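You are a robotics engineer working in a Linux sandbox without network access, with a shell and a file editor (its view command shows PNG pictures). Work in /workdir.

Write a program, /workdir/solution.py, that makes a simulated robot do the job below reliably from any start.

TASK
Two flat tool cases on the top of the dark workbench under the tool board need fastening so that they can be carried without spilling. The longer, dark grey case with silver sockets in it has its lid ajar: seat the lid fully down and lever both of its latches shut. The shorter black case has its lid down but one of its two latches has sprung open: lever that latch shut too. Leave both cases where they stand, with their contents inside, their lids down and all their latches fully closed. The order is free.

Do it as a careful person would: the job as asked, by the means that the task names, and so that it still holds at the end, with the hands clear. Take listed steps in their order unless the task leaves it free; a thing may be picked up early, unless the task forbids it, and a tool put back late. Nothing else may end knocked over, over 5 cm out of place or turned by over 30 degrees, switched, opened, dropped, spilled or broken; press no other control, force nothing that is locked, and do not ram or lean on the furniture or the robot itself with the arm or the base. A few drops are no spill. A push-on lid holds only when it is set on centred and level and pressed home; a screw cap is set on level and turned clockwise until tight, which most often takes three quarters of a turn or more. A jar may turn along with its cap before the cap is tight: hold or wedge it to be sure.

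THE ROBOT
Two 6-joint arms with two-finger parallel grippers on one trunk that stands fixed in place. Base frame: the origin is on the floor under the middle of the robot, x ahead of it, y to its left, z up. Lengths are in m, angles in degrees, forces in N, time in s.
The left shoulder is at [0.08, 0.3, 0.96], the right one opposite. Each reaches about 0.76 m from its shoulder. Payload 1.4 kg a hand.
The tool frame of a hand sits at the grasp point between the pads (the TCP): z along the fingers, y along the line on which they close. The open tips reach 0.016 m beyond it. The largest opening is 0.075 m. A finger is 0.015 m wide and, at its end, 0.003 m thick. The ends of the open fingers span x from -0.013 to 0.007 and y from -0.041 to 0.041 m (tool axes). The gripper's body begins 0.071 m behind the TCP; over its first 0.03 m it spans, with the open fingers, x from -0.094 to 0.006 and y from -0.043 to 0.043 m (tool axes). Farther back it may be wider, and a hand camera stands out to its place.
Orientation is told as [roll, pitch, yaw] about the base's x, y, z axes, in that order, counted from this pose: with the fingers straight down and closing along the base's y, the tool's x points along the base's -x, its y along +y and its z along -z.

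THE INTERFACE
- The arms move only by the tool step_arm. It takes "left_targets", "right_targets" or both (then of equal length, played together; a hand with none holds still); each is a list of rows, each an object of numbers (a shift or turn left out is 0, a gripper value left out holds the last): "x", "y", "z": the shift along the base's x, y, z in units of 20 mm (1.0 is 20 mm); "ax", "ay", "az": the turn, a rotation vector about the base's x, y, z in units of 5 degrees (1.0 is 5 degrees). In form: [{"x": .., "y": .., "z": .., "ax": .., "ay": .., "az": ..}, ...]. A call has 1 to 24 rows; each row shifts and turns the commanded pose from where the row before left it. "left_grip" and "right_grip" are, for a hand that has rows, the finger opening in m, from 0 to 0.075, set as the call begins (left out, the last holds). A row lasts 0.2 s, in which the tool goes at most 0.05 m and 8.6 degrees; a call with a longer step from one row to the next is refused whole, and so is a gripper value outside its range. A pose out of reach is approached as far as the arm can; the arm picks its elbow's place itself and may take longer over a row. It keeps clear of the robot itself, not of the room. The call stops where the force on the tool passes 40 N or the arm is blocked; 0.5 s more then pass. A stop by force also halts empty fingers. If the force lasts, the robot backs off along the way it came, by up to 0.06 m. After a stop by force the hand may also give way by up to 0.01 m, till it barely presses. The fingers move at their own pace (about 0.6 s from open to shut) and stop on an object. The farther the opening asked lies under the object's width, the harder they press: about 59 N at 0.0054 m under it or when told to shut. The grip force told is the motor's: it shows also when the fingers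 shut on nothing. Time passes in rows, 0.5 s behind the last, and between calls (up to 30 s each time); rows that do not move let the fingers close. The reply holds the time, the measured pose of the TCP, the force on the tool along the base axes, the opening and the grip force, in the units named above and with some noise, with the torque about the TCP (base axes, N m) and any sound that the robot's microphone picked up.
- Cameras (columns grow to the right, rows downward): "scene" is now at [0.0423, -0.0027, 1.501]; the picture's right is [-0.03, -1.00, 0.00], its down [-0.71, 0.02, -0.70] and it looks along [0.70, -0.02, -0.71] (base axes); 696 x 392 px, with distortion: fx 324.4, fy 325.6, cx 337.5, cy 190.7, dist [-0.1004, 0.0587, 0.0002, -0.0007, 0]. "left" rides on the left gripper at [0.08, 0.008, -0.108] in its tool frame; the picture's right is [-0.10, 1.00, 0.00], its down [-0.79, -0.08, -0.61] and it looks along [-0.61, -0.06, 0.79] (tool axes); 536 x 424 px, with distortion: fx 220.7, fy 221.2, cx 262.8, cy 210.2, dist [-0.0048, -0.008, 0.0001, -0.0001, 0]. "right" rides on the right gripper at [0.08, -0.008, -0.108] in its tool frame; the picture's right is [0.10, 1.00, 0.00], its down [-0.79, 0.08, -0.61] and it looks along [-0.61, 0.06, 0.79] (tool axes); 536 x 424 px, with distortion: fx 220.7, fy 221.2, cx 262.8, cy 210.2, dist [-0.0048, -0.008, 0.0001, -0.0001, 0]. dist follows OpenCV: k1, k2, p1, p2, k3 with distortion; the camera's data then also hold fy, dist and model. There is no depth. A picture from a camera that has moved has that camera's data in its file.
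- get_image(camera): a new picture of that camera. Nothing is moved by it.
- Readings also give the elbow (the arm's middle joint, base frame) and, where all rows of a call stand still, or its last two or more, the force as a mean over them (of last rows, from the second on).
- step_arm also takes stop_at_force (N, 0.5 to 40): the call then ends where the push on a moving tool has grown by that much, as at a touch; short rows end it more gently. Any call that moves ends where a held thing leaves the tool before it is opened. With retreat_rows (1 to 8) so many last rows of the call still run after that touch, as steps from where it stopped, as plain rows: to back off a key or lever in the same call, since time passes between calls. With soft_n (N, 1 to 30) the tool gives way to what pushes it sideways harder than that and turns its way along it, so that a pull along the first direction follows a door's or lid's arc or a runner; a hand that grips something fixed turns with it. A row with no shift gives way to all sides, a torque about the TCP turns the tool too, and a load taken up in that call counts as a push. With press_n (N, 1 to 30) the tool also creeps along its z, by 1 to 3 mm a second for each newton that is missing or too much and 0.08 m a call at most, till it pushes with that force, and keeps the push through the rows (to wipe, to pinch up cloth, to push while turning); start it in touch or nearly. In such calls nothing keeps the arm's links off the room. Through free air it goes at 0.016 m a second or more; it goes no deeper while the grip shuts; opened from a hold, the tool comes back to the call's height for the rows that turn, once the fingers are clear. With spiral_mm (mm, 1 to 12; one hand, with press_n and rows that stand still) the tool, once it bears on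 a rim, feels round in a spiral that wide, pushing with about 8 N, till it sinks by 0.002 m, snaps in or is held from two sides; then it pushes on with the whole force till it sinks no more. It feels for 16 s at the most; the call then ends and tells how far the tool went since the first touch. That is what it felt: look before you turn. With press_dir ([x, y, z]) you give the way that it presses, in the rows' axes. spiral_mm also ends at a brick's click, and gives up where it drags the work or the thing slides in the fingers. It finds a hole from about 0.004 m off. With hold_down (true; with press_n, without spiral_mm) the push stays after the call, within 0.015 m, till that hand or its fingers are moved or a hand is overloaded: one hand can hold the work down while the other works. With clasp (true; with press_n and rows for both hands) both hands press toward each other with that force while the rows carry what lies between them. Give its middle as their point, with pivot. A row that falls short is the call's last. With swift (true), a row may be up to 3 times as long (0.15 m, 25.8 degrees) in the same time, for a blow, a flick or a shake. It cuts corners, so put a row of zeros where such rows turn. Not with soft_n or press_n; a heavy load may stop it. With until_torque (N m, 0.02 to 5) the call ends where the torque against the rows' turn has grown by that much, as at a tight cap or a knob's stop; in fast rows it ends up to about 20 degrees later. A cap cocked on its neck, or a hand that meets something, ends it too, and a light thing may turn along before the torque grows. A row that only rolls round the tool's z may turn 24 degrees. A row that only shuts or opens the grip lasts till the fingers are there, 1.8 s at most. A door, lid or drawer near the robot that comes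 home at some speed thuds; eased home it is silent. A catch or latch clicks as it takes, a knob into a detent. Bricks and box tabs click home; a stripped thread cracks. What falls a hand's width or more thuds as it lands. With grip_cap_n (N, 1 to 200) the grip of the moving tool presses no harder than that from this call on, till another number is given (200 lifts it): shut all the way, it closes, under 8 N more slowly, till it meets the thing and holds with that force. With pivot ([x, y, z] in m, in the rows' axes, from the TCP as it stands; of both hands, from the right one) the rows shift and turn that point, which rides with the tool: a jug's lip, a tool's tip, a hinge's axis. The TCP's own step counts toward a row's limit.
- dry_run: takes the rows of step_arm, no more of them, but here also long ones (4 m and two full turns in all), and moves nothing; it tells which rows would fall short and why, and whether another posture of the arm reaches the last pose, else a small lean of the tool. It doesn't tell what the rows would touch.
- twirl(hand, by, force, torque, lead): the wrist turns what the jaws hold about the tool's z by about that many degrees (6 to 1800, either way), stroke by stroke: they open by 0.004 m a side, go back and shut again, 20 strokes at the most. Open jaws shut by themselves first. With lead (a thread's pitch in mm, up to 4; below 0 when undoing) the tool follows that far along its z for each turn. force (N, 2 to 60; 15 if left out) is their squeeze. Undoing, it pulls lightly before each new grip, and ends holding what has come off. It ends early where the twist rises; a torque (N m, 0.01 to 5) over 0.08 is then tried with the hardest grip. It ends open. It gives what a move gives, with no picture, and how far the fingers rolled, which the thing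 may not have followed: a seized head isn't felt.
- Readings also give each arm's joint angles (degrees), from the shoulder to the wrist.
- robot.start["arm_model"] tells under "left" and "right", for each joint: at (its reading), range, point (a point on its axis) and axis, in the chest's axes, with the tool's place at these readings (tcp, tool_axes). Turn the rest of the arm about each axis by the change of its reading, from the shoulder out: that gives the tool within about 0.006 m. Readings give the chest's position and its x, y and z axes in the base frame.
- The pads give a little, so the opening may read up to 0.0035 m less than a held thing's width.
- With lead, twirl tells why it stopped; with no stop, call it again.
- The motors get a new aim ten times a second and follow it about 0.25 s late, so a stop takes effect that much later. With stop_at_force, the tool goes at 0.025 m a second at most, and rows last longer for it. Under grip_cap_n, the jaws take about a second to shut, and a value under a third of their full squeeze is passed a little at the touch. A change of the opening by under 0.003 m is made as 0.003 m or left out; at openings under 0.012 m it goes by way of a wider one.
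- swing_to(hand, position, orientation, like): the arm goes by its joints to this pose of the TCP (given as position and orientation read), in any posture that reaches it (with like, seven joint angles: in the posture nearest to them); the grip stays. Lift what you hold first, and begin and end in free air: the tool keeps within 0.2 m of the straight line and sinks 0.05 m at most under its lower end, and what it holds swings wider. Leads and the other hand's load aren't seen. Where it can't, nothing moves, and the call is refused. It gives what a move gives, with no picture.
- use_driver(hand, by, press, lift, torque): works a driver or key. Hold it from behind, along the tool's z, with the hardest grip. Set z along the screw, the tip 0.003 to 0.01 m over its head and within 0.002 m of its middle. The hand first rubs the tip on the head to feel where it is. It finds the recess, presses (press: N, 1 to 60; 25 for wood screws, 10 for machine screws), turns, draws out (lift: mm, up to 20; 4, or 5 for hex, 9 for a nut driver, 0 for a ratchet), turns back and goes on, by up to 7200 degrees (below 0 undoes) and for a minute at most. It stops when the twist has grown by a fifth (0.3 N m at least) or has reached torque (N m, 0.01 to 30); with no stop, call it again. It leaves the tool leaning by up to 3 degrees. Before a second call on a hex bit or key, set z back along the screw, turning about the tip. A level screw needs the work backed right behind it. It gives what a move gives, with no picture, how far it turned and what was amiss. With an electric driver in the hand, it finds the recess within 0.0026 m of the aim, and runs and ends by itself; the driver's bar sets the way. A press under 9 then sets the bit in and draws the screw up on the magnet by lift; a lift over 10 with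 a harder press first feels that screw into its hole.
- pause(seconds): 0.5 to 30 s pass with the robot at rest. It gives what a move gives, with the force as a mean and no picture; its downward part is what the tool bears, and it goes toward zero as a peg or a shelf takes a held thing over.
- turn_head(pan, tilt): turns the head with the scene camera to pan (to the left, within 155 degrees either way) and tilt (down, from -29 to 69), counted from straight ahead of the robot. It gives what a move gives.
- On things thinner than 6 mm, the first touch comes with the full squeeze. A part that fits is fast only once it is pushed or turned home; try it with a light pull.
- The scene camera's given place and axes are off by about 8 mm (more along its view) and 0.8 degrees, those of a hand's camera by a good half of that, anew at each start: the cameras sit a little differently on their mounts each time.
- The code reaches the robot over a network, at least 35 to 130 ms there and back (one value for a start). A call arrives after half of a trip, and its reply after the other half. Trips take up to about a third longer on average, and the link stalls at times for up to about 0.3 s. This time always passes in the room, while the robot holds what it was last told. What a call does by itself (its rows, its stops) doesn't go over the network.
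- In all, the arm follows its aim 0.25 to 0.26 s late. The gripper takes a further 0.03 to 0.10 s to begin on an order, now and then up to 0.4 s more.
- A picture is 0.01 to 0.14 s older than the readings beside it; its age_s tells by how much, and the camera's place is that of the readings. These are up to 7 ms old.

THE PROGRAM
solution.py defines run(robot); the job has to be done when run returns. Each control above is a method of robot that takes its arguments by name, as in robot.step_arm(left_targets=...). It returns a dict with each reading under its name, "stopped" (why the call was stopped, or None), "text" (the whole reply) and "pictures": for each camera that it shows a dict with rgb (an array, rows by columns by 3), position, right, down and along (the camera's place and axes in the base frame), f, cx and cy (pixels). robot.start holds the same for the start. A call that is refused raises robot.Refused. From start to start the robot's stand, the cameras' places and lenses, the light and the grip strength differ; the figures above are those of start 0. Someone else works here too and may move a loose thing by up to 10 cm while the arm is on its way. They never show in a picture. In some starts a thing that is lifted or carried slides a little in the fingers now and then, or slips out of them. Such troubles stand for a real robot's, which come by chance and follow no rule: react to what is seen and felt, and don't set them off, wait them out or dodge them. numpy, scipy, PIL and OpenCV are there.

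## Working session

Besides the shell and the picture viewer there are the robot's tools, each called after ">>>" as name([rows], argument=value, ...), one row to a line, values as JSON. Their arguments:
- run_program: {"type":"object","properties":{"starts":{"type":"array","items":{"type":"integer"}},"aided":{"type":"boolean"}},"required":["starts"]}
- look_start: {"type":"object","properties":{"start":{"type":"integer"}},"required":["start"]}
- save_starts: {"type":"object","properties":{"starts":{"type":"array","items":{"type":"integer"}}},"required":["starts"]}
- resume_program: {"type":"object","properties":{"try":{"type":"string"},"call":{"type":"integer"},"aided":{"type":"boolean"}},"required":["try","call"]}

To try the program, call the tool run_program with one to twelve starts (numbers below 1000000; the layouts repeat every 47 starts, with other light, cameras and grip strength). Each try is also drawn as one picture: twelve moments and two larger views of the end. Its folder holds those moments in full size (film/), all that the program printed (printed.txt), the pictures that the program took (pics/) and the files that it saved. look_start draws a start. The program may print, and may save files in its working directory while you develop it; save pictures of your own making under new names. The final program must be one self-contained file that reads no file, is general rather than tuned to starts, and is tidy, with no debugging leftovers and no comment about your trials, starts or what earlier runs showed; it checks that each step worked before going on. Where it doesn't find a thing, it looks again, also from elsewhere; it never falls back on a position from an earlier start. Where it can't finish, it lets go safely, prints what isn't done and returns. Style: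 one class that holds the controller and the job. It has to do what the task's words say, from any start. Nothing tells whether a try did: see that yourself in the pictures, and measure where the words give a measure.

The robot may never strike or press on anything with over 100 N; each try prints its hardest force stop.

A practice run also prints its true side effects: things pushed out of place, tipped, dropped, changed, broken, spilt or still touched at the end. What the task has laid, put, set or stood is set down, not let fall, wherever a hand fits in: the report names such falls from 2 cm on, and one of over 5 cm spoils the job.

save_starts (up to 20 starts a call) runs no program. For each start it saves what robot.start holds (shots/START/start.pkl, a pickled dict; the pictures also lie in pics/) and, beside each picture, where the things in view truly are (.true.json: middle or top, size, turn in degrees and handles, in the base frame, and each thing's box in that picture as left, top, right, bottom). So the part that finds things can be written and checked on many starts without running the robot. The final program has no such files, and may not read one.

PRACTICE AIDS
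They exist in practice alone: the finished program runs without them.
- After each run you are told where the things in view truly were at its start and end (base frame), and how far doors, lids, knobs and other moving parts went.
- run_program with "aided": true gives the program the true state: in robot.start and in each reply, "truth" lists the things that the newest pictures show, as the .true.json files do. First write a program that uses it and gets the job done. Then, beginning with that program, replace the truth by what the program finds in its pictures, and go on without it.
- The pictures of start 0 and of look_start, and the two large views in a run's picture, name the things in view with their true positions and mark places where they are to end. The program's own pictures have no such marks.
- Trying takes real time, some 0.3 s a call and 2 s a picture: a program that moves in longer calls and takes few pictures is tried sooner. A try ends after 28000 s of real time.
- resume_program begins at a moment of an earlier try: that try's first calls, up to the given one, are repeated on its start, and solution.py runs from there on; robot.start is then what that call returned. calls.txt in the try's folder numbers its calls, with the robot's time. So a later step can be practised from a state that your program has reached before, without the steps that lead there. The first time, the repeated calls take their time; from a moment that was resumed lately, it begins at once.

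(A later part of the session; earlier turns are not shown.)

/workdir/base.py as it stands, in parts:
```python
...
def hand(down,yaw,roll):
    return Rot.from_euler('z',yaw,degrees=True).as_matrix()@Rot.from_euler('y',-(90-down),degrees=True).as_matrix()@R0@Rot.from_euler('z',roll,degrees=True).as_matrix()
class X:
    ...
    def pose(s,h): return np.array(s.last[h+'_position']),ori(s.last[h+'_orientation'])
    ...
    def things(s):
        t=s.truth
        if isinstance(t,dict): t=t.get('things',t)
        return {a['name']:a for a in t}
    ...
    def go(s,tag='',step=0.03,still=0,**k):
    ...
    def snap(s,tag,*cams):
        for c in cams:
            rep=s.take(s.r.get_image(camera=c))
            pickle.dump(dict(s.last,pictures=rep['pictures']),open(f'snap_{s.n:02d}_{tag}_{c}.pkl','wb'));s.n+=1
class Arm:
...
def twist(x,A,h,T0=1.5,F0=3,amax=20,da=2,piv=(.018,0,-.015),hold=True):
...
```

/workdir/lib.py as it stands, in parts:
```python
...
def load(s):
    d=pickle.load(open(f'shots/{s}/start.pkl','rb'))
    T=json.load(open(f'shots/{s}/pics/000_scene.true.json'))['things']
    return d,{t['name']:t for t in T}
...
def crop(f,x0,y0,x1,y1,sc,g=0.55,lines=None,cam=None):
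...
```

```bash
cd /workdir && cat fit0.py && cat lib.py && cat mont.py && ls runs v | head -100
```

```text
import numpy as np,cv2,pickle
from scipy.spatial.transform import Rotation as Rot
from scipy.ndimage import map_coordinates
from lib import *
np.set_printoptions(precision=4,suppress=True,linewidth=200)
def Ry(a): return Rot.from_euler('y',a,degrees=True).as_matrix()
def Rz(a): return Rot.from_euler('z',a,degrees=True).as_matrix()
G=dict(H=50.,hb=29.,tb=7.,tw=7.,rl=5.,rb=2.5,w=34.,f=8.5,t=3.,z0=0.,z1=32.,hk=1.5,hz=27.5,rp=.7,px=3.,pz=14.,edge=15.,ts=14.,ov=0.)
def box(lo,hi,r,tag,R=np.eye(3),o=(0,0,0)):
    lo=np.array(lo,float);hi=np.array(hi,float)
    return (np.array(o)+R@(lo+hi)/2)/1000,(hi-lo)/2000,R,r/1000,tag
def model(g,L,D,lid,lat):
    l=L/2;B=[box((0,-l,0),(D,l,g['tb']),g['rb'],'base'),
      box((0,-l,g['tb']),(g['tw'],l,g['hb']),g['rb'],'front'),box((D-g['tw'],-l,g['tb']),(D,l,g['hb']),g['rb'],'rear'),
      box((g['tw'],l-g['tw'],g['tb']),(D-g['tw'],l,g['hb']),g['rb'],'end'),box((g['tw'],-l,g['tb']),(D-g['tw'],-l+g['tw'],g['hb']),g['rb'],'end'),
      box((-D-g['ov'],-l-g['ov'],0),(0,l+g['ov'],g['H']-g['hb']),g['rl'],'lid',Ry(lid),(D,0,g['hb']))]
    for s,a in zip((1,-1),lat):
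        o=(-g['px'],s*.37*L,g['pz']);w=g['w']/2
        B+=[box((-g['f'],-w,g['z0']),(-g['f']+g['t'],w,g['z1']),g['rp'],'plate',Ry(-a),o),
            box((-g['f']+g['t'],-w,g['hz']),(-g['hk'],w,g['z1']),g['rp'],'hook',Ry(-a),o)]
    return B
def edges(B,eye,step=0.002):
    P=[];T=[];tag=[];ids=[]
    for bi,(c,h,R,r,t) in enumerate(B):
        e=R.T@(eye-c)
        for a in range(3):
            b,d=(a+1)%3,(a+2)%3
            for sb in(-1,1):
                for sd in(-1,1):
                    p=np.zeros(3);p[b]=sb*(h[b]-r);p[d]=sd*(h[d]-r)
                    v=e-p;v[a]=0
                    fb,fd=sb*v[b]>r,sd*v[d]>r
                    if not(fb or fd): continue
                    n=np.zeros(3)
                    if fb and fd:
                        if r>.0012: continue
                        n[b],n[d]=sb*.707,sd*.707
                    else:
                        dist=np.linalg.norm(v);u=v/dist;w=np.zeros(3);w[b],w[d]=-u[d],u[b]
                        if w[b]*sb+w[d]*sd<0: w=-w
                        n=u*r/dist+w*np.sqrt(1-(r/dist)**2)
                    k=max(1,int(2*(h[a]-r)/step));s=((np.arange(k)+.5)/k*2-1)*(h[a]-r)
                    Q=np.tile(p+n*r,(k,1));Q[:,a]=s
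                    P.append(Q@R.T+c);T.append(np.tile(R[:,a],(k,1)));tag+=[t]*k;ids+=[(bi,a,sb,sd)]*k
    P=np.vstack(P);T=np.vstack(T);ok=np.ones(len(P),bool)
    for c,h,R,r,t in B:
        o=R.T@(eye-c);d=(P-eye)@R;hh=h-r*.35-.0002
        with np.errstate(divide='ignore',invalid='ignore'):
            t0=(-hh-o)/d;t1=(hh-o)/d
        tn=np.minimum(t0,t1).max(1);tf=np.maximum(t0,t1).min(1)
        ok&=~((tn<tf)&(tn<1)&(tf>0))
    return P[ok],T[ok],np.array(tag)[ok],np.array(ids)[ok]
def relcam(c,o,R):
    "camera in the frame with origin o and axes R"
    return dict(c,position=R.T@(np.array(c['position'])-o),right=R.T@c['right'],down=R.T@c['down'],along=R.T@c['along'])
def moved(c,x,about):
    R=Rot.from_rotvec(x[3:]).as_matrix()
    return dict(c,position=R@(c['position']-about)+about+x[:3],right=R@c['right'],down=R@c['down'],along=R@c['along'])
def overlay(c,B,x0,y0,x1,y1,sc,g=.45):
    im=crop(c,x0,y0,x1,y1,sc,g=g);P,T,tag,ids=edges(B,c['position'],0.0012)
    ok=(P-c['position'])@c['along']>.02
    uv=project(c,P[ok])
    for (u,v),t in zip(uv,tag[ok]):
        cv2.circle(im,(int((u-x0+.5)*sc),int((v-y0+.5)*sc)),1,dict(plate=(0,0,255),hook=(255,0,255),lid=(255,128,0)).get(t,(0,200,0)),-1)
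    return im
def pnp(c,pairs,about):
    from scipy.optimize import least_squares
    P=np.array([p for p,u in pairs])/1000;U=np.array([u for p,u in pairs],float)
    f=lambda x:np.r_[(project(moved(c,x,about),P)-U).ravel(),x[:3]/.02,x[3:]/.06]
    r=least_squares(f,np.zeros(6),x_scale=.01);return moved(c,r.x,about),r
import json,pickle,cv2,numpy as np
def load(s):
    d=pickle.load(open(f'shots/{s}/start.pkl','rb'))
    T=json.load(open(f'shots/{s}/pics/000_scene.true.json'))['things']
    return d,{t['name']:t for t in T}
def project(c,P):
    P=np.atleast_2d(P)-np.asarray(c['position'])
    x=P@np.asarray(c['right']);y=P@np.asarray(c['down']);z=P@np.asarray(c['along'])
    x=x/z;y=y/z;k1,k2,p1,p2,k3=c['dist'];r=x*x+y*y
    s=1+k1*r+k2*r*r+k3*r**3
    xd=x*s+2*p1*x*y+p2*(r+2*x*x);yd=y*s+p1*(r+2*y*y)+2*p2*x*y
    return np.stack([c['f']*xd+c['cx'],c['fy']*yd+c['cy']],1)
def boxlines(lo,hi):
    L=[]
    c=np.array([[x,y,z] for x in(lo[0],hi[0]) for y in(lo[1],hi[1]) for z in(lo[2],hi[2])])
    for i in range(8):
        for b in(1,2,4):
            if not i&b: L.append((c[i],c[i|b]))
    return L
def draw(im,c,lines,sc,col=(0,255,0),off=(0,0)):
    for a,b in lines:
        P=np.linspace(a,b,30);ok=((P-c['position'])@c['along'])>0.02
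        P=P[ok]
        if len(P)<2: continue
        uv=project(c,P);m=(abs(uv[:,0]-c['cx'])<400)&(abs(uv[:,1]-c['cy'])<300);uv=uv[m]
        if len(uv)<2: continue
        cv2.polylines(im,[(((uv-off)+.5)*sc*16-8).astype(np.int32)],False,col,1,cv2.LINE_AA,4)
def pic(f):
    d=pickle.load(open(f,'rb'));return d,list(d['pictures'].values())[0]
def big(c,sc,g=0.6):
    im=(255*(c['rgb'][:,:,::-1]/255.)**g).astype(np.uint8)
    return cv2.resize(im,None,fx=sc,fy=sc,interpolation=cv2.INTER_CUBIC)
def crop(f,x0,y0,x1,y1,sc,g=0.55,lines=None,cam=None):
    d,c=pic(f) if isinstance(f,str) else (None,f)
    im=c['rgb'][y0:y1,x0:x1,::-1].astype(np.float32)
    im=np.clip(255*(im/170.)**g,0,255).astype(np.uint8)
    im=cv2.resize(im,None,fx=sc,fy=sc,interpolation=cv2.INTER_CUBIC)
    for u in range((x0//20+1)*20,x1,20):
        X=int((u-x0+.5)*sc);cv2.line(im,(X,0),(X,8),(0,0,255));cv2.putText(im,str(u),(X-12,20),0,.4,(0,0,255))
    for v in range((y0//20+1)*20,y1,20):
        Y=int((v-y0+.5)*sc);cv2.line(im,(0,Y),(8,Y),(0,0,255));cv2.putText(im,str(v),(10,Y+4),0,.4,(0,0,255))
    if lines: draw(im,cam or c,lines,sc,off=(x0,y0))
    return im
import sys,cv2,numpy as np,pickle
# mont.py out scale cols files...
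out,sc,cols=sys.argv[1],float(sys.argv[2]),int(sys.argv[3]);ims=[]
for f in sys.argv[4:]:
    if f.endswith('.pkl'):
        im=list(pickle.load(open(f,'rb'))['pictures'].values())[0]['rgb'][:,:,::-1]
    else: im=cv2.imread(f)
    im=(255*(im/255.)**0.7).astype(np.uint8)
    im=cv2.resize(im,None,fx=sc,fy=sc,interpolation=cv2.INTER_CUBIC)
    cv2.putText(im,f.split('/')[-1],(3,15),0,.5,(0,255,255));ims.append(im)
H=max(i.shape[0] for i in ims);W=max(i.shape[1] for i in ims)
ims=[cv2.copyMakeBorder(i,0,H-i.shape[0],0,W-i.shape[1],0) for i in ims]
while len(ims)%cols: ims.append(ims[0]*0)
cv2.imwrite(out,np.vstack([np.hstack(ims[i:i+cols]) for i in range(0,len(ims),cols)]))
runs:
002_start1
004_start0
005_start0
006_start0
007_start0
008_start0
009_start0
010_start0
011_start0
012_start0
013_start0
014_start0
015_start0
016_start0
017_start0
018_start0
019_start0
020_start0

v:
a.png
b.png
m012.png
```

View /workdir/start0/pics/000_scene.png

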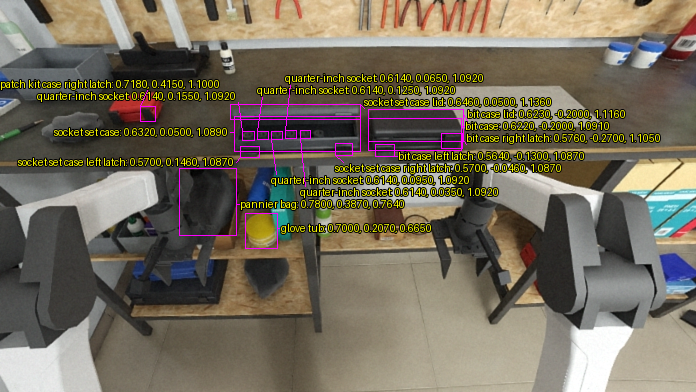

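```bash
cd /workdir && ls runs/0{04,09,14,20}_start0 && cat shots/0/pics/000_scene.true.json | python3 -c "
import json,sys
d=json.load(sys.stdin)
for t in d['things']:
    if 'case' in t['name']: print(t)
"; cat runs/020_start0/printed.txt | cut -c1-220
```

```text
runs/004_start0:
calls.txt
film
film.png
pics
printed.txt
snap_00_a_scene.pkl
snap_01_a_left.pkl
snap_02_a_right.pkl
snap_03_b_scene.pkl
snap_04_b_left.pkl
snap_05_b_right.pkl
snap_06_c_scene.pkl
snap_07_c_left.pkl
snap_08_c_right.pkl
snap_09_d_scene.pkl
snap_10_d_left.pkl
snap_11_d_right.pkl
snap_12_e_scene.pkl
snap_13_e_left.pkl
snap_14_e_right.pkl
solution.py

runs/009_start0:
calls.txt
film
film.png
pics
printed.txt
snap_00_pre_left.pkl
snap_01_straddle_left.pkl
snap_02_straddle_scene.pkl
snap_03_pinched_left.pkl
snap_04_pinched_scene.pkl
snap_05_after_left.pkl
solution.py

runs/014_start0:
calls.txt
film
film.png
pics
printed.txt
snap_00_a_left.pkl
snap_01_b_left.pkl
solution.py

runs/020_start0:
calls.txt
film
film.png
pics
printed.txt
snap_00_straddle_left.pkl
snap_01_pinched_left.pkl
snap_02_twisted_left.pkl
solution.py
{'name': 'bit case left latch', 'centre': [0.564, -0.13, 1.087], 'handles': [[0.554, -0.13, 1.087]], 'moves': 'turns', 'axis': [0.0, -1.0, 0.0], 'pivot': [0.582, -0.13, 1.089], 'now': 80.0, 'shut_open': [0.0, 80.0], 'box': [375, 144, 394, 156]}
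{'name': 'socket set case lid', 'centre': [0.646, 0.05, 1.136], 'handles': [[0.607, 0.05, 1.158]], 'moves': 'turns', 'axis': [0.0, 1.0, 0.0], 'pivot': [0.68, 0.05, 1.104], 'now': 29.7, 'shut_open': [0.0, 105.0], 'box': [230, 104, 360, 119]}
{'name': 'socket set case left latch', 'centre': [0.57, 0.146, 1.087], 'handles': [[0.56, 0.146, 1.089]], 'moves': 'turns', 'axis': [0.0, -1.0, 0.0], 'pivot': [0.587, 0.146, 1.089], 'now': 80.0, 'shut_open': [0.0, 80.0], 'box': [240, 146, 259, 157]}
{'name': 'socket set case right latch', 'centre': [0.57, -0.046, 1.087], 'handles': [[0.56, -0.046, 1.089]], 'moves': 'turns', 'axis': [0.0, -1.0, 0.0], 'pivot': [0.587, -0.046, 1.089], 'now': 80.0, 'shut_open': [0.0, 80.0], 'box': [335, 143, 352, 155]}
{'name': 'bit case right latch', 'centre': [0.576, -0.27, 1.105], 'handles': [[0.575, -0.27, 1.116]], 'moves': 'turns', 'axis': [0.0, -1.0, 0.0], 'pivot': [0.582, -0.27, 1.089], 'now': 0.0, 'shut_open': [0.0, 80.0], 'box': [441, 133, 462, 148]}
{'name': 'bit case', 'centre': [0.622, -0.2, 1.091], 'size': [0.19, 0.086, 0.029], 'yaw': -90.0, 'tilt': 2, 'foot_top_z': [1.075, 1.107], 'box': [368, 118, 461, 150]}
{'name': 'bit case lid', 'centre': [0.623, -0.2, 1.116], 'handles': [[0.583, -0.2, 1.115]], 'moves': 'turns', 'axis': [0.0, 1.0, 0.0], 'pivot': [0.664, -0.2, 1.108], 'now': -0.0, 'shut_open': [0.0, 105.0], 'box': [368, 109, 463, 141]}
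{'name': 'socket set case', 'centre': [0.632, 0.05, 1.089], 'size': [0.26, 0.096, 0.029], 'yaw': -90.0, 'tilt': 0, 'foot_top_z': [1.075, 1.104], 'box': [234, 116, 360, 151]}
{'name': 'patch kit case right latch', 'centre': [0.718, 0.415, 1.1], 'handles': [[0.718, 0.415, 1.11]], 'moves': 'turns', 'axis': [0.14, -0.99, 0.0], 'pivot': [0.723, 0.416, 1.083], 'now': 0.0, 'shut_open': [0.0, 80.0], 'box': [140, 106, 155, 121]}
creep    l p[0.5585 0.1471 1.1205] e[-4.  3.  7.] r[-0.4  0.1 -0.7] F[-1.8, 0.7, 1.8] w0.0499  []  S[0.634, 0.051, 1.089]/-91.0/t0 S[-0.0, 8.3, 80.0]
creep    l p[0.5585 0.147  1.1201] e[-4.  3. 10.] r[-0.5 -0.2 -0.7] F[-2.5, 0.7, 2.3] w0.0499  []  S[0.634, 0.051, 1.089]/-91.0/t0 S[-0.0, 8.3, 80.0]
creep    l p[0.5585 0.147  1.1186] e[-4.  3. 11.] r[-0.6 -0.2 -0.7] F[-0.6, -0.1, 2.7] w0.0499  []  S[0.634, 0.051, 1.089]/-91.0/t0 S[-0.0, 8.3, 80.0]
creep    l p[0.558  0.1474 1.117 ] e[-4.  3. 10.] r[-0.6 -0.2 -0.7] F[-0.4, -0.8, 2.5] w0.0499  []  S[0.634, 0.051, 1.089]/-91.0/t0 S[-0.0, 8.3, 80.0]
creep    l p[0.56   0.1473 1.1121] e[-8.  4.  5.] r[-0.3  0.2 -0.7] F[-9.5, 2.3, 0.6] w0.0496  []  S[0.634, 0.051, 1.089]/-91.0/t0 S[-0.0, 8.3, 80.0]
creep    l p[0.5611 0.1471 1.1122] e[-12.   4.   2.] r[ 0.2  1.  -0.1] F[-13.7, 3.5, -0.1] w0.0499  []  S[0.634, 0.051, 1.089]/-91.0/t0 S[-0.0, 8.3, 80.0]
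creep    l p[0.5622 0.1468 1.1124] e[-15.   3.  -2.] r[0.9 2.1 0.3] F[-20.9, 4.3, -1.1] w0.0499  []  S[0.634, 0.051, 1.089]/-91.0/t0 S[-0.0, 8.3, 80.0]
pinch    l p[0.5685 0.1479 1.1269] e[-6.  5. 12.] r[-0.6 -1.3 -0.2] F[-5.2, 0.6, 0.7] w0.0  []  S[0.642, 0.048, 1.089]/-94.0/t0 S[-0.0, 9.9, 80.0]
44.7
```

```bash
cd /workdir && python3 -c "
from lib import *
a=crop('runs/020_start0/snap_00_straddle_left.pkl',170,90,370,290,4)
b=crop('runs/019_start0/'+sorted([f for f in __import__('os').listdir('runs/019_start0') if f.endswith('pkl')])[0],170,90,370,290,4)
cv2.imwrite('v/a.png',np.hstack([a,b]))
"; python3 mont.py v/b.png 1.5 2 runs/020_start0/snap_00_straddle_left.pkl runs/014_start0/snap_00_a_left.pkl
```

```text
(no output)
```

View /workdir/v/a.png

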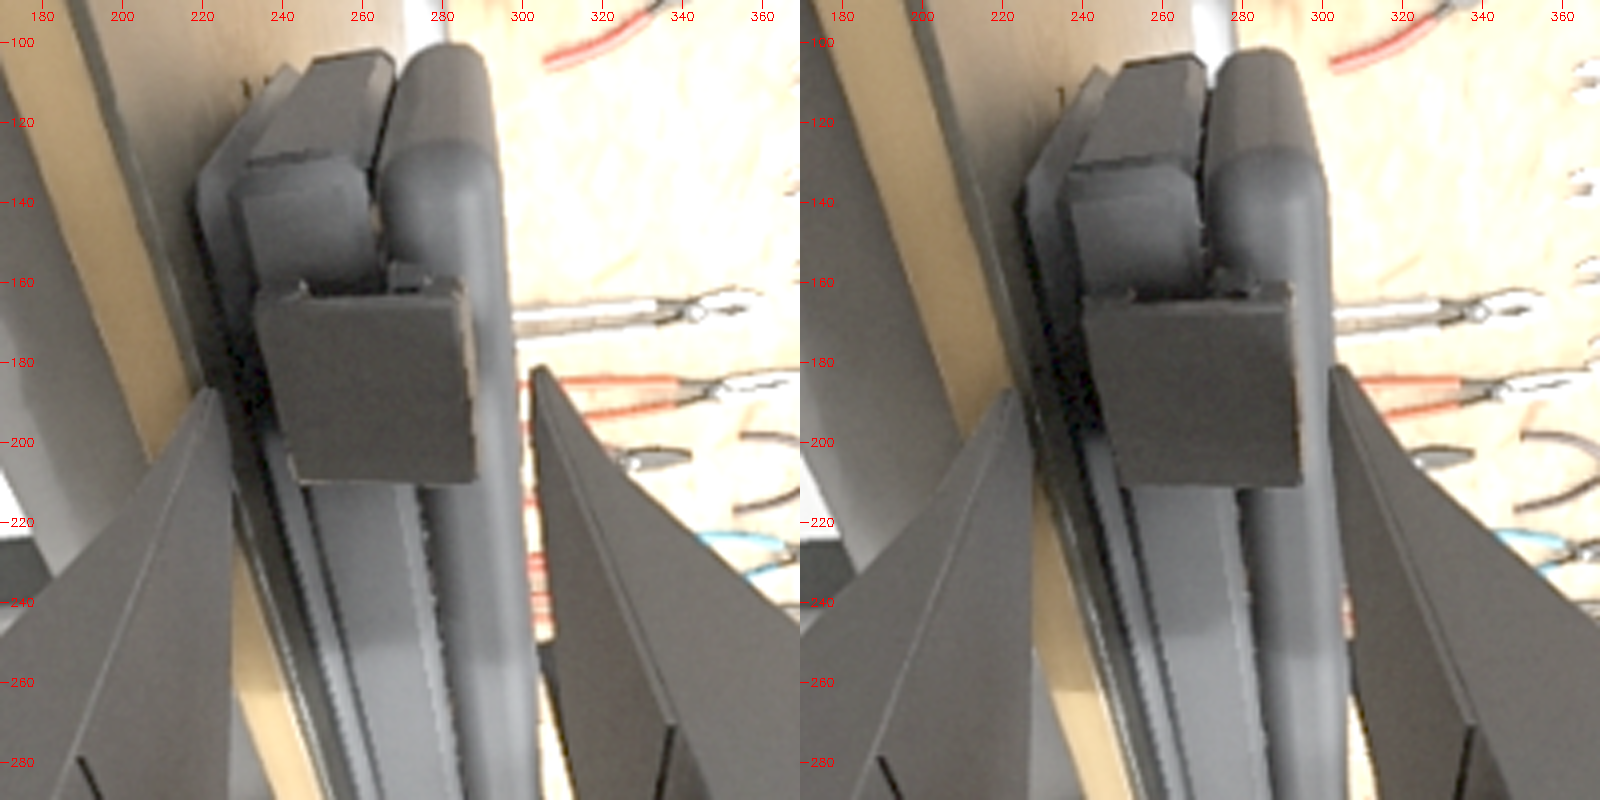

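View /workdir/v/b.png

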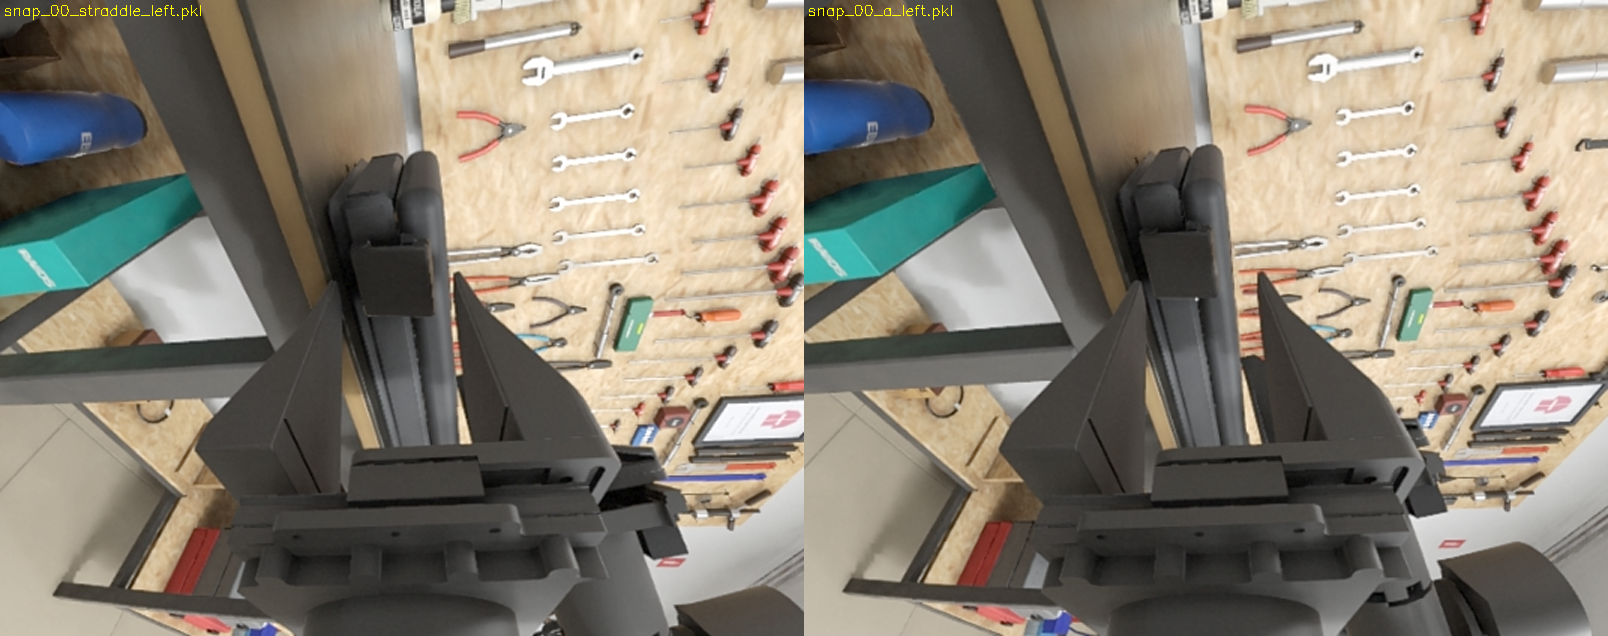

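```bash
cd /workdir && cat > exp.py <<'E'
def piv(x,n='socket set case left latch'): return np.array(x.things()[n]['pivot'])
def run(robot):
    x=X(robot);A=Arm(robot,'left')
    x.cmd['left']=(x.pose('left')[0]+[.005,-.003,-.005],hand(0,0,90))
    p0=piv(x);print(p0)
    x.go('up',left=((.560,.145,1.135),None))
    x.go('push',left=((.576,.145,1.135),None),step=.004)
    d=piv(x)-p0;print(d)
    x.go('back',left=((.556+d[0],.145+d[1],1.125),None),step=.004)
    x.go('down',left=((.558+d[0],.145+d[1],1.098),None),step=.006)
    x.snap('landed','left')
    for i in range(4):
        e=.561+d[0]+.007-x.pose('left')[0][0]
        if abs(e)<.001: break
        x.go('adv',left=(x.cmd['left'][0]+[e,0,0],None),step=.004)
    x.snap('straddle','left')
    c=x.cmd['left'][0];m=x.pose('left')[0]
    x.go('pinch',left=(((c[0]+m[0])/2,c[1],m[2]-.004),None),left_grip=0.,still=6);print(x.last['left_gripper_force'])
    x.snap('pinched','left')
    if x.last['left_gripper_width']>.02: twist(x,A,'left')
    x.snap('twisted','left')
E
cat base.py exp.py > solution.py
```

```text
(no output)
```

>>> resume_program(try="runs/014_start0", call=21, aided=true)

```text
start 0: the program ran to its end; ended at 53 s after 21 calls; force stops 0; side effects: none; picture: runs/021_start0/film.png
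truly, at the start (base frame, m): bit case left latch middle [0.564, -0.13, 1.087], turned to 80.0 degrees (shut 0.0, open 80.0); socket set case lid middle [0.646, 0.05, 1.136], turned to 29.7 degrees (shut 0.0, open 105.0); socket set case left latch middle [0.57, 0.146, 1.087], turned to 80.0 degrees (shut 0.0, open 80.0); socket set case right latch middle [0.57, -0.046, 1.087], turned to 80.0 degrees (shut 0.0, open 80.0); bit case right latch middle [0.576, -0.27, 1.105], turned to 0.0 degrees (shut 0.0, open 80.0); bit case middle [0.622, -0.2, 1.091], turned -90.0 degrees; quarter-inch socket middle [0.614, 0.155, 1.092], turned -90.0 degrees; bit case lid middle [0.623, -0.2, 1.116], turned to -0.0 degrees (shut 0.0, open 105.0); quarter-inch socket middle [0.614, 0.125, 1.092], turned -90.0 degrees; quarter-inch socket middle [0.614, 0.095, 1.092], turned -90.0 degrees; quarter-inch socket middle [0.614, 0.065, 1.092], turned -90.0 degrees; glove tub middle [0.7, 0.207, 0.665], turned -90.0 degrees; socket set case middle [0.632, 0.05, 1.089], turned -90.0 degrees; quarter-inch socket middle [0.614, 0.035, 1.092], turned -90.0 degrees; patch kit case right latch middle [0.718, 0.415, 1.1], turned to 0.0 degrees (shut 0.0, open 80.0); pannier bag middle [0.78, 0.387, 0.764], turned -90.0 degrees
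truly, at the end (base frame, m): socket set case lid middle [0.656, 0.046, 1.115], turned to -0.0 degrees (shut 0.0, open 105.0); socket set case left latch middle [0.608, 0.152, 1.087], turned to 80.0 degrees (shut 0.0, open 80.0); socket set case right latch middle [0.576, -0.038, 1.087], turned to 80.0 degrees (shut 0.0, open 80.0); quarter-inch socket middle [0.633, 0.066, 1.092], turned -98.0 degrees; socket set case middle [0.654, 0.047, 1.089], turned -99.0 degrees; quarter-inch socket middle [0.651, 0.155, 1.092], turned -96.0 degrees; quarter-inch socket middle [0.641, 0.095, 1.092], turned -98.0 degrees; bit case lid middle [0.623, -0.2, 1.116], turned to -0.0 degrees (shut 0.0, open 105.0); bit case middle [0.622, -0.2, 1.091], turned -90.0 degrees; patch kit case right latch middle [0.718, 0.415, 1.1], turned to 0.0 degrees (shut 0.0, open 80.0); bit case right latch middle [0.576, -0.27, 1.105], turned to 0.0 degrees (shut 0.0, open 80.0); patch kit case middle [0.752, 0.457, 1.087], turned -82.0 degrees; patch kit case lid middle [0.754, 0.458, 1.107], turned to -0.0 degrees (shut 0.0, open 105.0); patch kit case left latch middle [0.708, 0.489, 1.1], turned to 0.0 degrees (shut 0.0, open 80.0); spoke box middle [0.78, 0.137, 0.728], turned -90.0 degrees; tyre glue bottle middle [0.98, 0.275, 1.117], turned -90.0 degrees
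truly, parts that move: bit case left latch turns from 0 (shut) to 80 (open) degrees: 80 at the start, 80 to 80 on the way, 80 at the end; socket set case lid turns from 0 (shut) to 105 (open) degrees: 29.7 at the start, -0 to 29.7 on the way, -0 at the end; socket set case left latch turns from 0 (shut) to 80 (open) degrees: 80 at the start, 7.5 to 80 on the way, 80 at the end; socket set case right latch turns from 0 (shut) to 80 (open) degrees: 80 at the start, 80 to 80 on the way, 80 at the end; bit case right latch turns from 0 (shut) to 80 (open) degrees: 0 at the start, 0 to 0 on the way, 0 at the end; bit case lid turns from 0 (shut) to 105 (open) degrees: -0 at the start, -0 to -0 on the way, -0 at the end; patch kit case right latch turns from 0 (shut) to 80 (open) degrees: 0 at the start, 0 to 0 on the way, 0 at the end; patch kit case lid turns from 0 (shut) to 105 (open) degrees: -0 at the start, -0 to -0 on the way, -0 at the end
, 1.089]/-93.0/t0 S[-0.0, 8.3, 80.0]
adv      l p[0.5738 0.1481 1.1156] e[-8.  1. 18.] r[-0.9 -1.9 -0.9] F[-9.4, 2.9, 1.0] w0.0496  []  S[0.64, 0.051, 1.089]/-93.0/t0 S[-0.0, 8.3, 80.0]
adv      l p[0.5777 0.1484 1.1165] e[-8.  1. 18.] r[-1.  -2.1 -0.9] F[-7.5, 1.6, 1.1] w0.0496  []  S[0.64, 0.051, 1.089]/-93.0/t0 S[-0.0, 8.3, 80.0]
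pinch    l p[0.5787 0.1481 1.113 ] e[-3.  1.  0.] r[-0.7 -0.5 -0.9] F[-1.4, 0.6, 0.8] w0.0326  []  S[0.64, 0.05, 1.089]/-93.0/t0 S[-0.0, 7.8, 80.0]
58.5
load     l p[0.5786 0.1473 1.1101] e[ 4. -3. 68.] r[ -6.8 -11.7  -1.1] F[4.4, -2.1, 4.8] w0.0326  []  S[0.64, 0.05, 1.089]/-93.0/t0 S[-0.0, 7.5, 80.0]
a2       l p[0.5781 0.1472 1.11  ] e[ 5. -4. 67.] r[ -7.3 -12.1  -1.4] F[1.9, -1.5, 2.7] w0.0326  []  S[0.64, 0.05, 1.089]/-93.0/t0 S[-0.0, 7.5, 80.0]
      pitch 3.0 [-0.39, -0.77, 0.04] 59.1
a4       l p[0.5779 0.1474 1.1105] e[ 6. -5. 67.] r[ -7.7 -12.2  -1.3] F[1.4, -1.0, 2.2] w0.0326  []  S[0.64, 0.05, 1.089]/-93.0/t0 S[-0.0, 7.6, 80.0]
      pitch 4.8 [-0.41, -0.84, 0.0] 58.7
a6       l p[0.5777 0.1474 1.1108] e[ 6. -7. 66.] r[ -7.8 -12.2  -1. ] F[-0.2, -0.9, 2.1] w0.0326  []  S[0.64, 0.05, 1.089]/-93.0/t0 S[-0.0, 7.6, 80.0]
      pitch 6.8 [-0.5, -0.91, -0.09] 58.9
a8       l p[0.578  0.1472 1.1118] e[ 6. -8. 66.] r[ -7.8 -11.8  -0.9] F[-4.5, 1.0, 1.4] w0.0326  []  S[0.64, 0.05, 1.09]/-93.0/t0 S[-0.0, 7.7, 80.0]
      pitch 9.2 [-0.54, -0.92, -0.34] 59.2
a10      l p[0.5795 0.1475 1.1146] e[ 6. -9. 68.] r[ -7.8 -12.2  -1. ] F[-2.1, -1.1, 3.4] w0.0326  []  S[0.641, 0.051, 1.091]/-93.0/t2 S[-0.0, 7.7, 80.0]
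      pitch 10.8 [-0.4, -1.01, 0.0] 58.9
a12      l p[0.5808 0.1474 1.1174] e[  8. -11.  70.] r[ -7.8 -12.5  -1.1] F[-3.3, -1.5, 0.5] w0.0326  []  S[0.641, 0.051, 1.092]/-93.0/t3 S[-0.0, 7.8, 80.0]
      pitch 12.5 [-0.36, -1.03, 0.12] 58.9
a14      l p[0.5821 0.1481 1.1202] e[  9. -11.  71.] r[ -7.7 -12.9  -1.2] F[-2.4, -1.5, 2.2] w0.0326  []  S[0.641, 0.051, 1.094]/-93.0/t5 S[-0.0, 7.8, 80.0]
      pitch 14.1 [-0.41, -1.07, 0.07] 58.5
a16      l p[0.5828 0.1483 1.123 ] e[ 11. -12.  73.] r[ -7.7 -13.1  -1.3] F[-3.2, -0.6, 1.8] w0.0326  []  S[0.641, 0.051, 1.095]/-94.0/t7 S[-0.0, 7.8, 80.0]
      pitch 15.9 [-0.34, -1.08, 0.12] 58.8
a18      l p[0.5749 0.1577 1.0974] e[ 4. -3. 46.] r[-3.  -7.2 -0.4] F[0.3, 0.1, 0.4] w0.0  ['stopped in row 2 (left hand): the held thing left the tool; the commanded pose is now the measured one']  S[0.654, 0.047, 1.089]/-99.0/t0 S[-0.0, 80.0, 80.0]
      pitch 23.9 [-0.04, -0.09, 0.02] 32.3
```

```bash
cd /workdir && head -8 runs/021_start0/printed.txt | cut -c1-200; cat runs/021_start0/calls.txt | cut -c1-100 | tail -24; python3 -c "
from lib import *
a=[crop('runs/021_start0/'+f,190,100,330,260,4) for f in ('snap_00_landed_left.pkl','snap_01_straddle_left.pkl','snap_02_pinched_left.pkl')]
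cv2.imwrite('v/a.png',np.hstack(a))
"
```

```text
[0.59  0.147 1.089]
up       l p[0.559  0.1465 1.1275] e[-1.  2. -8.] r[ 0.3  1.3 -0.7] F[2.0, -1.0, -2.9] w0.0499  []  S[0.634, 0.051, 1.089]/-91.0/t0 S[-0.0, 8.3, 80.0]
push     l p[0.57   0.1478 1.1318] e[-6.  3. -3.] r[ 0.4  1.5 -0.6] F[-6.8, 2.6, -1.1] w0.0499  []  S[0.64, 0.051, 1.089]/-93.0/t0 S[-0.0, 8.3, 80.0]
[0.01  0.002 0.   ]
back     l p[0.5661 0.1493 1.1234] e[ 0.  2. -2.] r[ 0.1  0.9 -0.6] F[4.9, -2.8, 1.3] w0.0499  []  S[0.64, 0.051, 1.089]/-93.0/t0 S[-0.0, 8.3, 80.0]
down     l p[0.5647 0.1498 1.1144] e[-3.  3. 16.] r[-1.  -1.2 -0.7] F[-1.0, 0.1, 3.4] w0.0496  []  S[0.64, 0.051, 1.089]/-93.0/t0 S[-0.0, 8.3, 80.0]
adv      l p[0.5738 0.1481 1.1156] e[-8.  1. 18.] r[-0.9 -1.9 -0.9] F[-9.4, 2.9, 1.0] w0.0496  []  S[0.64, 0.051, 1.089]/-93.0/t0 S[-0.0, 8.3, 80.0]
adv      l p[0.5777 0.1484 1.1165] e[-8.  1. 18.] r[-1.  -2.1 -0.9] F[-7.5, 1.6, 1.1] w0.0496  []  S[0.64, 0.051, 1.089]/-93.0/t0 S[-0.0, 8.3, 80.0]
19 30.9 s step_arm
20 31.6 s step_arm
21 31.7 s get_image
22 32.4 s step_arm
23 33.8 s step_arm
24 35.1 s step_arm
25 36.7 s step_arm
26 36.7 s get_image
27 38.1 s step_arm
28 39.0 s step_arm
29 39.1 s get_image
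30 41.0 s step_arm
31 41.1 s get_image
32 43.6 s step_arm
33 44.6 s step_arm
34 45.5 s step_arm
35 46.5 s step_arm
36 47.5 s step_arm
37 48.4 s step_arm
38 49.4 s step_arm
39 50.3 s step_arm
40 51.2 s step_arm
41 52.9 s step_arm
42 52.9 s get_image
```

View /workdir/v/a.png

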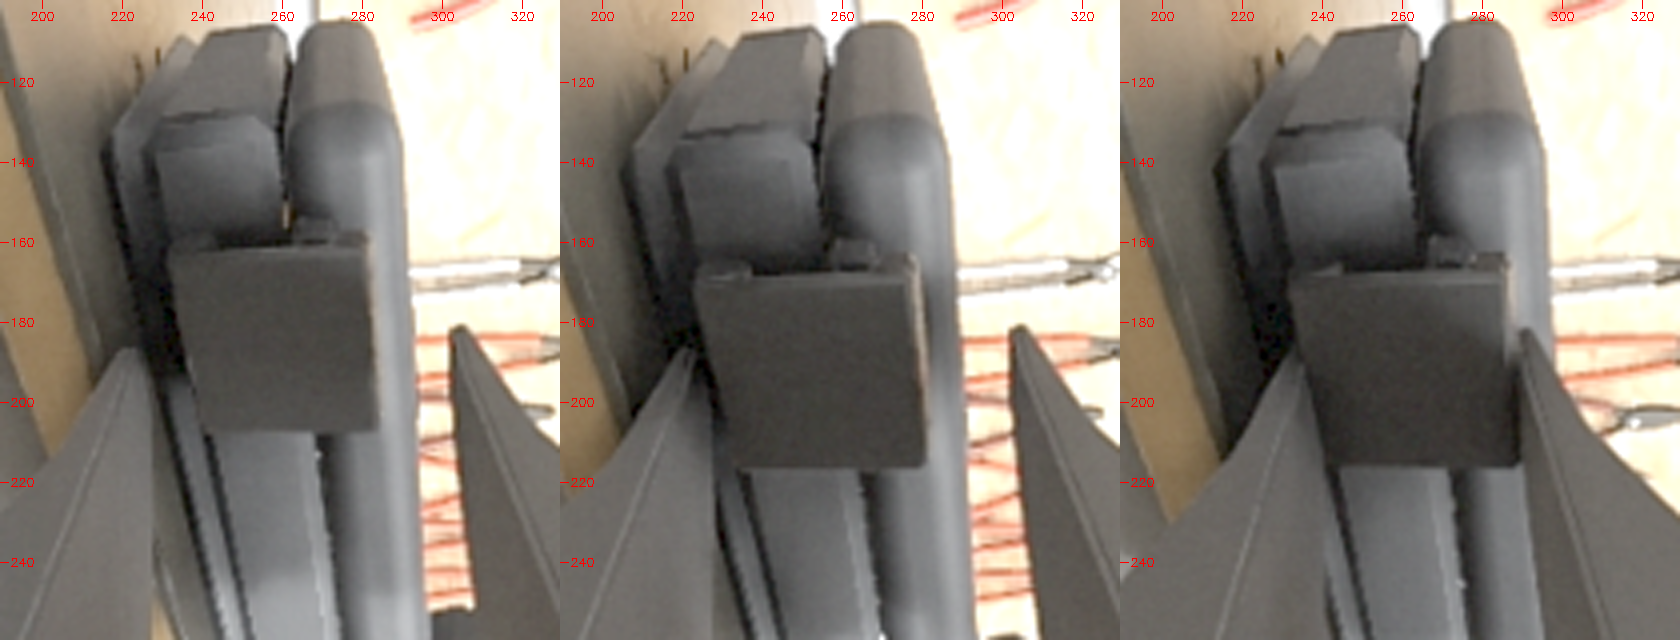

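```bash
cd /workdir && cat > exp.py <<'E'
def run(robot):
    x=X(robot);A=Arm(robot,'left')
    x.cmd['left']=(np.array([.5818,.1471,1.0976]),hand(0,0,90))
    c=x.cmd['left'][0];m=x.pose('left')[0]
    x.go('pinch',left=(((c[0]+m[0])/2,c[1],m[2]-.004),None),left_grip=0.,still=6);print(x.last['left_gripper_force'])
    x.snap('pinched','left')
    if x.last['left_gripper_width']>.02: twist(x,A,'left',amax=12)
    x.snap('twisted','left')
E
cat base.py exp.py > solution.py
```

```text
(no output)
```

>>> resume_program(try="runs/021_start0", call=27, aided=true)

```text
start 0: the program ran to its end; ended at 47 s after 9 calls; force stops 0; side effects: socket set case lid is still touched; socket set case latch1 is still touched; picture: runs/022_start0/film.png
truly, at the start (base frame, m): bit case left latch middle [0.564, -0.13, 1.087], turned to 80.0 degrees (shut 0.0, open 80.0); socket set case lid middle [0.646, 0.05, 1.136], turned to 29.7 degrees (shut 0.0, open 105.0); socket set case left latch middle [0.57, 0.146, 1.087], turned to 80.0 degrees (shut 0.0, open 80.0); socket set case right latch middle [0.57, -0.046, 1.087], turned to 80.0 degrees (shut 0.0, open 80.0); bit case right latch middle [0.576, -0.27, 1.105], turned to 0.0 degrees (shut 0.0, open 80.0); bit case middle [0.622, -0.2, 1.091], turned -90.0 degrees; quarter-inch socket middle [0.614, 0.155, 1.092], turned -90.0 degrees; bit case lid middle [0.623, -0.2, 1.116], turned to -0.0 degrees (shut 0.0, open 105.0); quarter-inch socket middle [0.614, 0.125, 1.092], turned -90.0 degrees; quarter-inch socket middle [0.614, 0.095, 1.092], turned -90.0 degrees; quarter-inch socket middle [0.614, 0.065, 1.092], turned -90.0 degrees; glove tub middle [0.7, 0.207, 0.665], turned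 -90.0 degrees; socket set case middle [0.632, 0.05, 1.089], turned -90.0 degrees; quarter-inch socket middle [0.614, 0.035, 1.092], turned -90.0 degrees; patch kit case right latch middle [0.718, 0.415, 1.1], turned to 0.0 degrees (shut 0.0, open 80.0); pannier bag middle [0.78, 0.387, 0.764], turned -90.0 degrees
truly, at the end (base frame, m): socket set case lid middle [0.642, 0.051, 1.115], turned to -0.0 degrees (shut 0.0, open 105.0); socket set case left latch middle [0.593, 0.149, 1.107], turned to 0.6 degrees (shut 0.0, open 80.0); socket set case right latch middle [0.572, -0.043, 1.089], turned to 80.0 degrees (shut 0.0, open 80.0); quarter-inch socket middle [0.62, 0.036, 1.093], turned -92.0 degrees; quarter-inch socket middle [0.624, 0.156, 1.093], turned -92.0 degrees; quarter-inch socket middle [0.621, 0.066, 1.093], turned -92.0 degrees; socket set case middle [0.639, 0.051, 1.09], turned -92.0 degrees; quarter-inch socket middle [0.622, 0.096, 1.093], turned -92.0 degrees; bit case lid middle [0.623, -0.2, 1.116], turned to -0.0 degrees (shut 0.0, open 105.0); bit case middle [0.622, -0.2, 1.091], turned -90.0 degrees; bit case right latch middle [0.576, -0.27, 1.105], turned to 0.0 degrees (shut 0.0, open 80.0); patch kit case right latch middle [0.718, 0.415, 1.1], turned to 0.0 degrees (shut 0.0, open 80.0); patch kit case lid middle [0.754, 0.458, 1.107], turned to -0.0 degrees (shut 0.0, open 105.0); patch kit case middle [0.752, 0.457, 1.087], turned -82.0 degrees; patch kit case left latch middle [0.708, 0.489, 1.1], turned to 0.0 degrees (shut 0.0, open 80.0); tyre glue bottle middle [0.98, 0.275, 1.117], turned -90.0 degrees
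truly, parts that move: bit case left latch turns from 0 (shut) to 80 (open) degrees: 80 at the start, 80 to 80 on the way, 80 at the end; socket set case lid turns from 0 (shut) to 105 (open) degrees: 29.7 at the start, -0 to 29.7 on the way, -0 at the end; socket set case left latch turns from 0 (shut) to 80 (open) degrees: 80 at the start, 0.6 to 80 on the way, 0.6 at the end; socket set case right latch turns from 0 (shut) to 80 (open) degrees: 80 at the start, 80 to 80 on the way, 80 at the end; bit case right latch turns from 0 (shut) to 80 (open) degrees: 0 at the start, 0 to 0 on the way, 0 at the end; bit case lid turns from 0 (shut) to 105 (open) degrees: -0 at the start, -0 to -0 on the way, -0 at the end; patch kit case right latch turns from 0 (shut) to 80 (open) degrees: 0 at the start, 0 to 0 on the way, 0 at the end; patch kit case lid turns from 0 (shut) to 105 (open) degrees: -0 at the start, -0 to -0 on the way, -0 at the end
pinch    l p[0.5744 0.1479 1.113 ] e[-3.  1.  1.] r[-0.5 -0.6 -0.8] F[-1.3, 0.7, -0.2] w0.0326  []  S[0.64, 0.05, 1.089]/-93.0/t0 S[-0.0, 7.9, 80.0]
59.4
load     l p[0.5743 0.1473 1.1106] e[ 4. -4. 69.] r[ -6.8 -11.5  -1.4] F[5.2, -1.7, 4.3] w0.0326  []  S[0.64, 0.05, 1.089]/-93.0/t0 S[-0.0, 7.3, 80.0]
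a2       l p[0.5724 0.1474 1.1107] e[ 4. -4. 68.] r[ -7.  -11.9  -1.7] F[2.2, -1.2, 3.4] w0.0326  []  S[0.638, 0.051, 1.089]/-93.0/t0 S[-0.0, 6.6, 80.0]
      pitch 3.2 [-0.4, -0.38, 0.02] 59.6
a4       l p[0.5737 0.1475 1.111 ] e[ 5. -5. 67.] r[ -7.  -11.8  -1.4] F[-2.5, 0.3, 2.7] w0.0326  []  S[0.638, 0.051, 1.089]/-93.0/t0 S[-0.0, 4.5, 80.0]
      pitch 5.3 [-0.36, -0.62, -0.15] 59.4
a6       l p[0.5743 0.1475 1.1118] e[ 6. -6. 67.] r[ -7.1 -12.   -1.4] F[-1.3, -0.4, 3.5] w0.0326  []  S[0.638, 0.051, 1.089]/-93.0/t0 S[-0.0, 2.8, 80.0]
      pitch 7.1 [-0.39, -0.44, -0.01] 59.3
a8       l p[0.5752 0.1473 1.1122] e[ 7. -7. 67.] r[ -7.  -12.   -1.2] F[-1.2, -1.0, 3.8] w0.0326  []  S[0.638, 0.051, 1.089]/-92.0/t0 S[-0.0, 0.8, 80.0]
      pitch 9.1 [-0.36, -0.46, -0.05] 59.2
a10      l p[0.5755 0.1472 1.1136] e[ 7. -8. 67.] r[ -7.2 -12.4  -1. ] F[-0.8, -1.8, 2.2] w0.0326  ['heard: click']  S[0.639, 0.051, 1.09]/-92.0/t1 S[-0.0, 0.6, 80.0]
      pitch 10.7 [-0.34, -0.98, -0.14] 58.5
```

```bash
cd /workdir && tail -4 runs/022_start0/calls.txt; cat > exp.py <<'E'
def run(robot):
    x=X(robot);A=Arm(robot,'left')
    p,R=x.pose('left');print(p,x.last['left_orientation'])
    Rc=Rot.from_rotvec(-np.radians([-7.2,-12.4,-1.])).as_matrix()@R
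    x.cmd['left']=(p-np.array([7,-8,67])/1000,Rc)
    x.go('unload',left=(p+[0,0,-.004],R),step=.02,still=1)
    x.go('open',left=(p+[0,0,-.004],R),left_grip=.045,still=2)
    x.go('back',left=(p+[-.04,0,-.004],R),step=.01)
    x.snap('after','left','scene')
    robot.pause(seconds=3)
    x.go('back',left=(p+[-.06,0,-.004],R),step=.01)
E
cat base.py exp.py > solution.py
```

```text
33 45.5 s step_arm
34 46.5 s step_arm
35 47.4 s step_arm
36 47.4 s get_image
```

>>> resume_program(try="runs/022_start0", call=36, aided=true)

```text
start 0: the program ran to its end; ended at 57 s after 7 calls; force stops 0; side effects: socket set case lid is still touched; picture: runs/023_start0/film.png
truly, at the start (base frame, m): bit case left latch middle [0.564, -0.13, 1.087], turned to 80.0 degrees (shut 0.0, open 80.0); socket set case lid middle [0.646, 0.05, 1.136], turned to 29.7 degrees (shut 0.0, open 105.0); socket set case left latch middle [0.57, 0.146, 1.087], turned to 80.0 degrees (shut 0.0, open 80.0); socket set case right latch middle [0.57, -0.046, 1.087], turned to 80.0 degrees (shut 0.0, open 80.0); bit case right latch middle [0.576, -0.27, 1.105], turned to 0.0 degrees (shut 0.0, open 80.0); bit case middle [0.622, -0.2, 1.091], turned -90.0 degrees; quarter-inch socket middle [0.614, 0.155, 1.092], turned -90.0 degrees; bit case lid middle [0.623, -0.2, 1.116], turned to -0.0 degrees (shut 0.0, open 105.0); quarter-inch socket middle [0.614, 0.125, 1.092], turned -90.0 degrees; quarter-inch socket middle [0.614, 0.095, 1.092], turned -90.0 degrees; quarter-inch socket middle [0.614, 0.065, 1.092], turned -90.0 degrees; glove tub middle [0.7, 0.207, 0.665], turned -90.0 degrees; socket set case middle [0.632, 0.05, 1.089], turned -90.0 degrees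; quarter-inch socket middle [0.614, 0.035, 1.092], turned -90.0 degrees; patch kit case right latch middle [0.718, 0.415, 1.1], turned to 0.0 degrees (shut 0.0, open 80.0); pannier bag middle [0.78, 0.387, 0.764], turned -90.0 degrees
truly, at the end (base frame, m): socket set case lid middle [0.642, 0.051, 1.115], turned to -0.0 degrees (shut 0.0, open 105.0); socket set case left latch middle [0.594, 0.149, 1.106], turned to 0.0 degrees (shut 0.0, open 80.0); socket set case right latch middle [0.572, -0.042, 1.087], turned to 80.0 degrees (shut 0.0, open 80.0); socket set case middle [0.639, 0.051, 1.089], turned -93.0 degrees; quarter-inch socket middle [0.622, 0.096, 1.092], turned -92.0 degrees; quarter-inch socket middle [0.624, 0.156, 1.092], turned -92.0 degrees; bit case lid middle [0.623, -0.2, 1.116], turned to -0.0 degrees (shut 0.0, open 105.0); bit case middle [0.622, -0.2, 1.091], turned -90.0 degrees; bit case right latch middle [0.576, -0.27, 1.105], turned to 0.0 degrees (shut 0.0, open 80.0); patch kit case right latch middle [0.718, 0.415, 1.1], turned to 0.0 degrees (shut 0.0, open 80.0); patch kit case lid middle [0.754, 0.458, 1.107], turned to -0.0 degrees (shut 0.0, open 105.0); patch kit case middle [0.752, 0.457, 1.087], turned -82.0 degrees; patch kit case left latch middle [0.708, 0.489, 1.1], turned to 0.0 degrees (shut 0.0, open 80.0); tyre glue bottle middle [0.98, 0.275, 1.117], turned -90.0 degrees; spoke box middle [0.78, 0.137, 0.728], turned -90.0 degrees
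truly, parts that move: bit case left latch turns from 0 (shut) to 80 (open) degrees: 80 at the start, 80 to 80 on the way, 80 at the end; socket set case lid turns from 0 (shut) to 105 (open) degrees: 29.7 at the start, -0 to 29.7 on the way, -0 at the end; socket set case left latch turns from 0 (shut) to 80 (open) degrees: 80 at the start, 0 to 80 on the way, 0 at the end; socket set case right latch turns from 0 (shut) to 80 (open) degrees: 80 at the start, 80 to 80 on the way, 80 at the end; bit case right latch turns from 0 (shut) to 80 (open) degrees: 0 at the start, 0 to 0 on the way, 0 at the end; bit case lid turns from 0 (shut) to 105 (open) degrees: -0 at the start, -0 to -0 on the way, -0 at the end; patch kit case right latch turns from 0 (shut) to 80 (open) degrees: 0 at the start, 0 to 0 on the way, 0 at the end; patch kit case lid turns from 0 (shut) to 105 (open) degrees: -0 at the start, -0 to -0 on the way, -0 at the end
[0.5756 0.1473 1.1134] [79.9, -1.2, -92.7]
unload   l p[0.5754 0.1474 1.1163] e[-0.  0.  7.] r[-0.7 -1.1 -0.5] F[2.7, -2.9, 0.1] w0.0326  []  S[0.638, 0.051, 1.09]/-93.0/t0 S[-0.0, 0.6, 80.0]
open     l p[0.575  0.1468 1.1163] e[-1. -0.  7.] r[-0.7 -1.1 -0.4] F[-0.3, -0.6, 0.8] w0.0454  []  S[0.639, 0.051, 1.089]/-93.0/t0 S[-0.0, 0.0, 80.0]
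back     l p[0.5355 0.1495 1.1103] e[-0.  2.  1.] r[ 0.3  0.5 -1. ] F[5.5, -2.4, 1.0] w0.0454  []  S[0.639, 0.051, 1.089]/-93.0/t0 S[-0.0, 0.0, 80.0]
back     l p[0.5156 0.1493 1.1107] e[-0.  2.  1.] r[ 0.3  0.6 -1.1] F[4.7, -0.6, 2.2] w0.0454  []  S[0.639, 0.051, 1.089]/-93.0/t0 S[-0.0, 0.0, 80.0]
```

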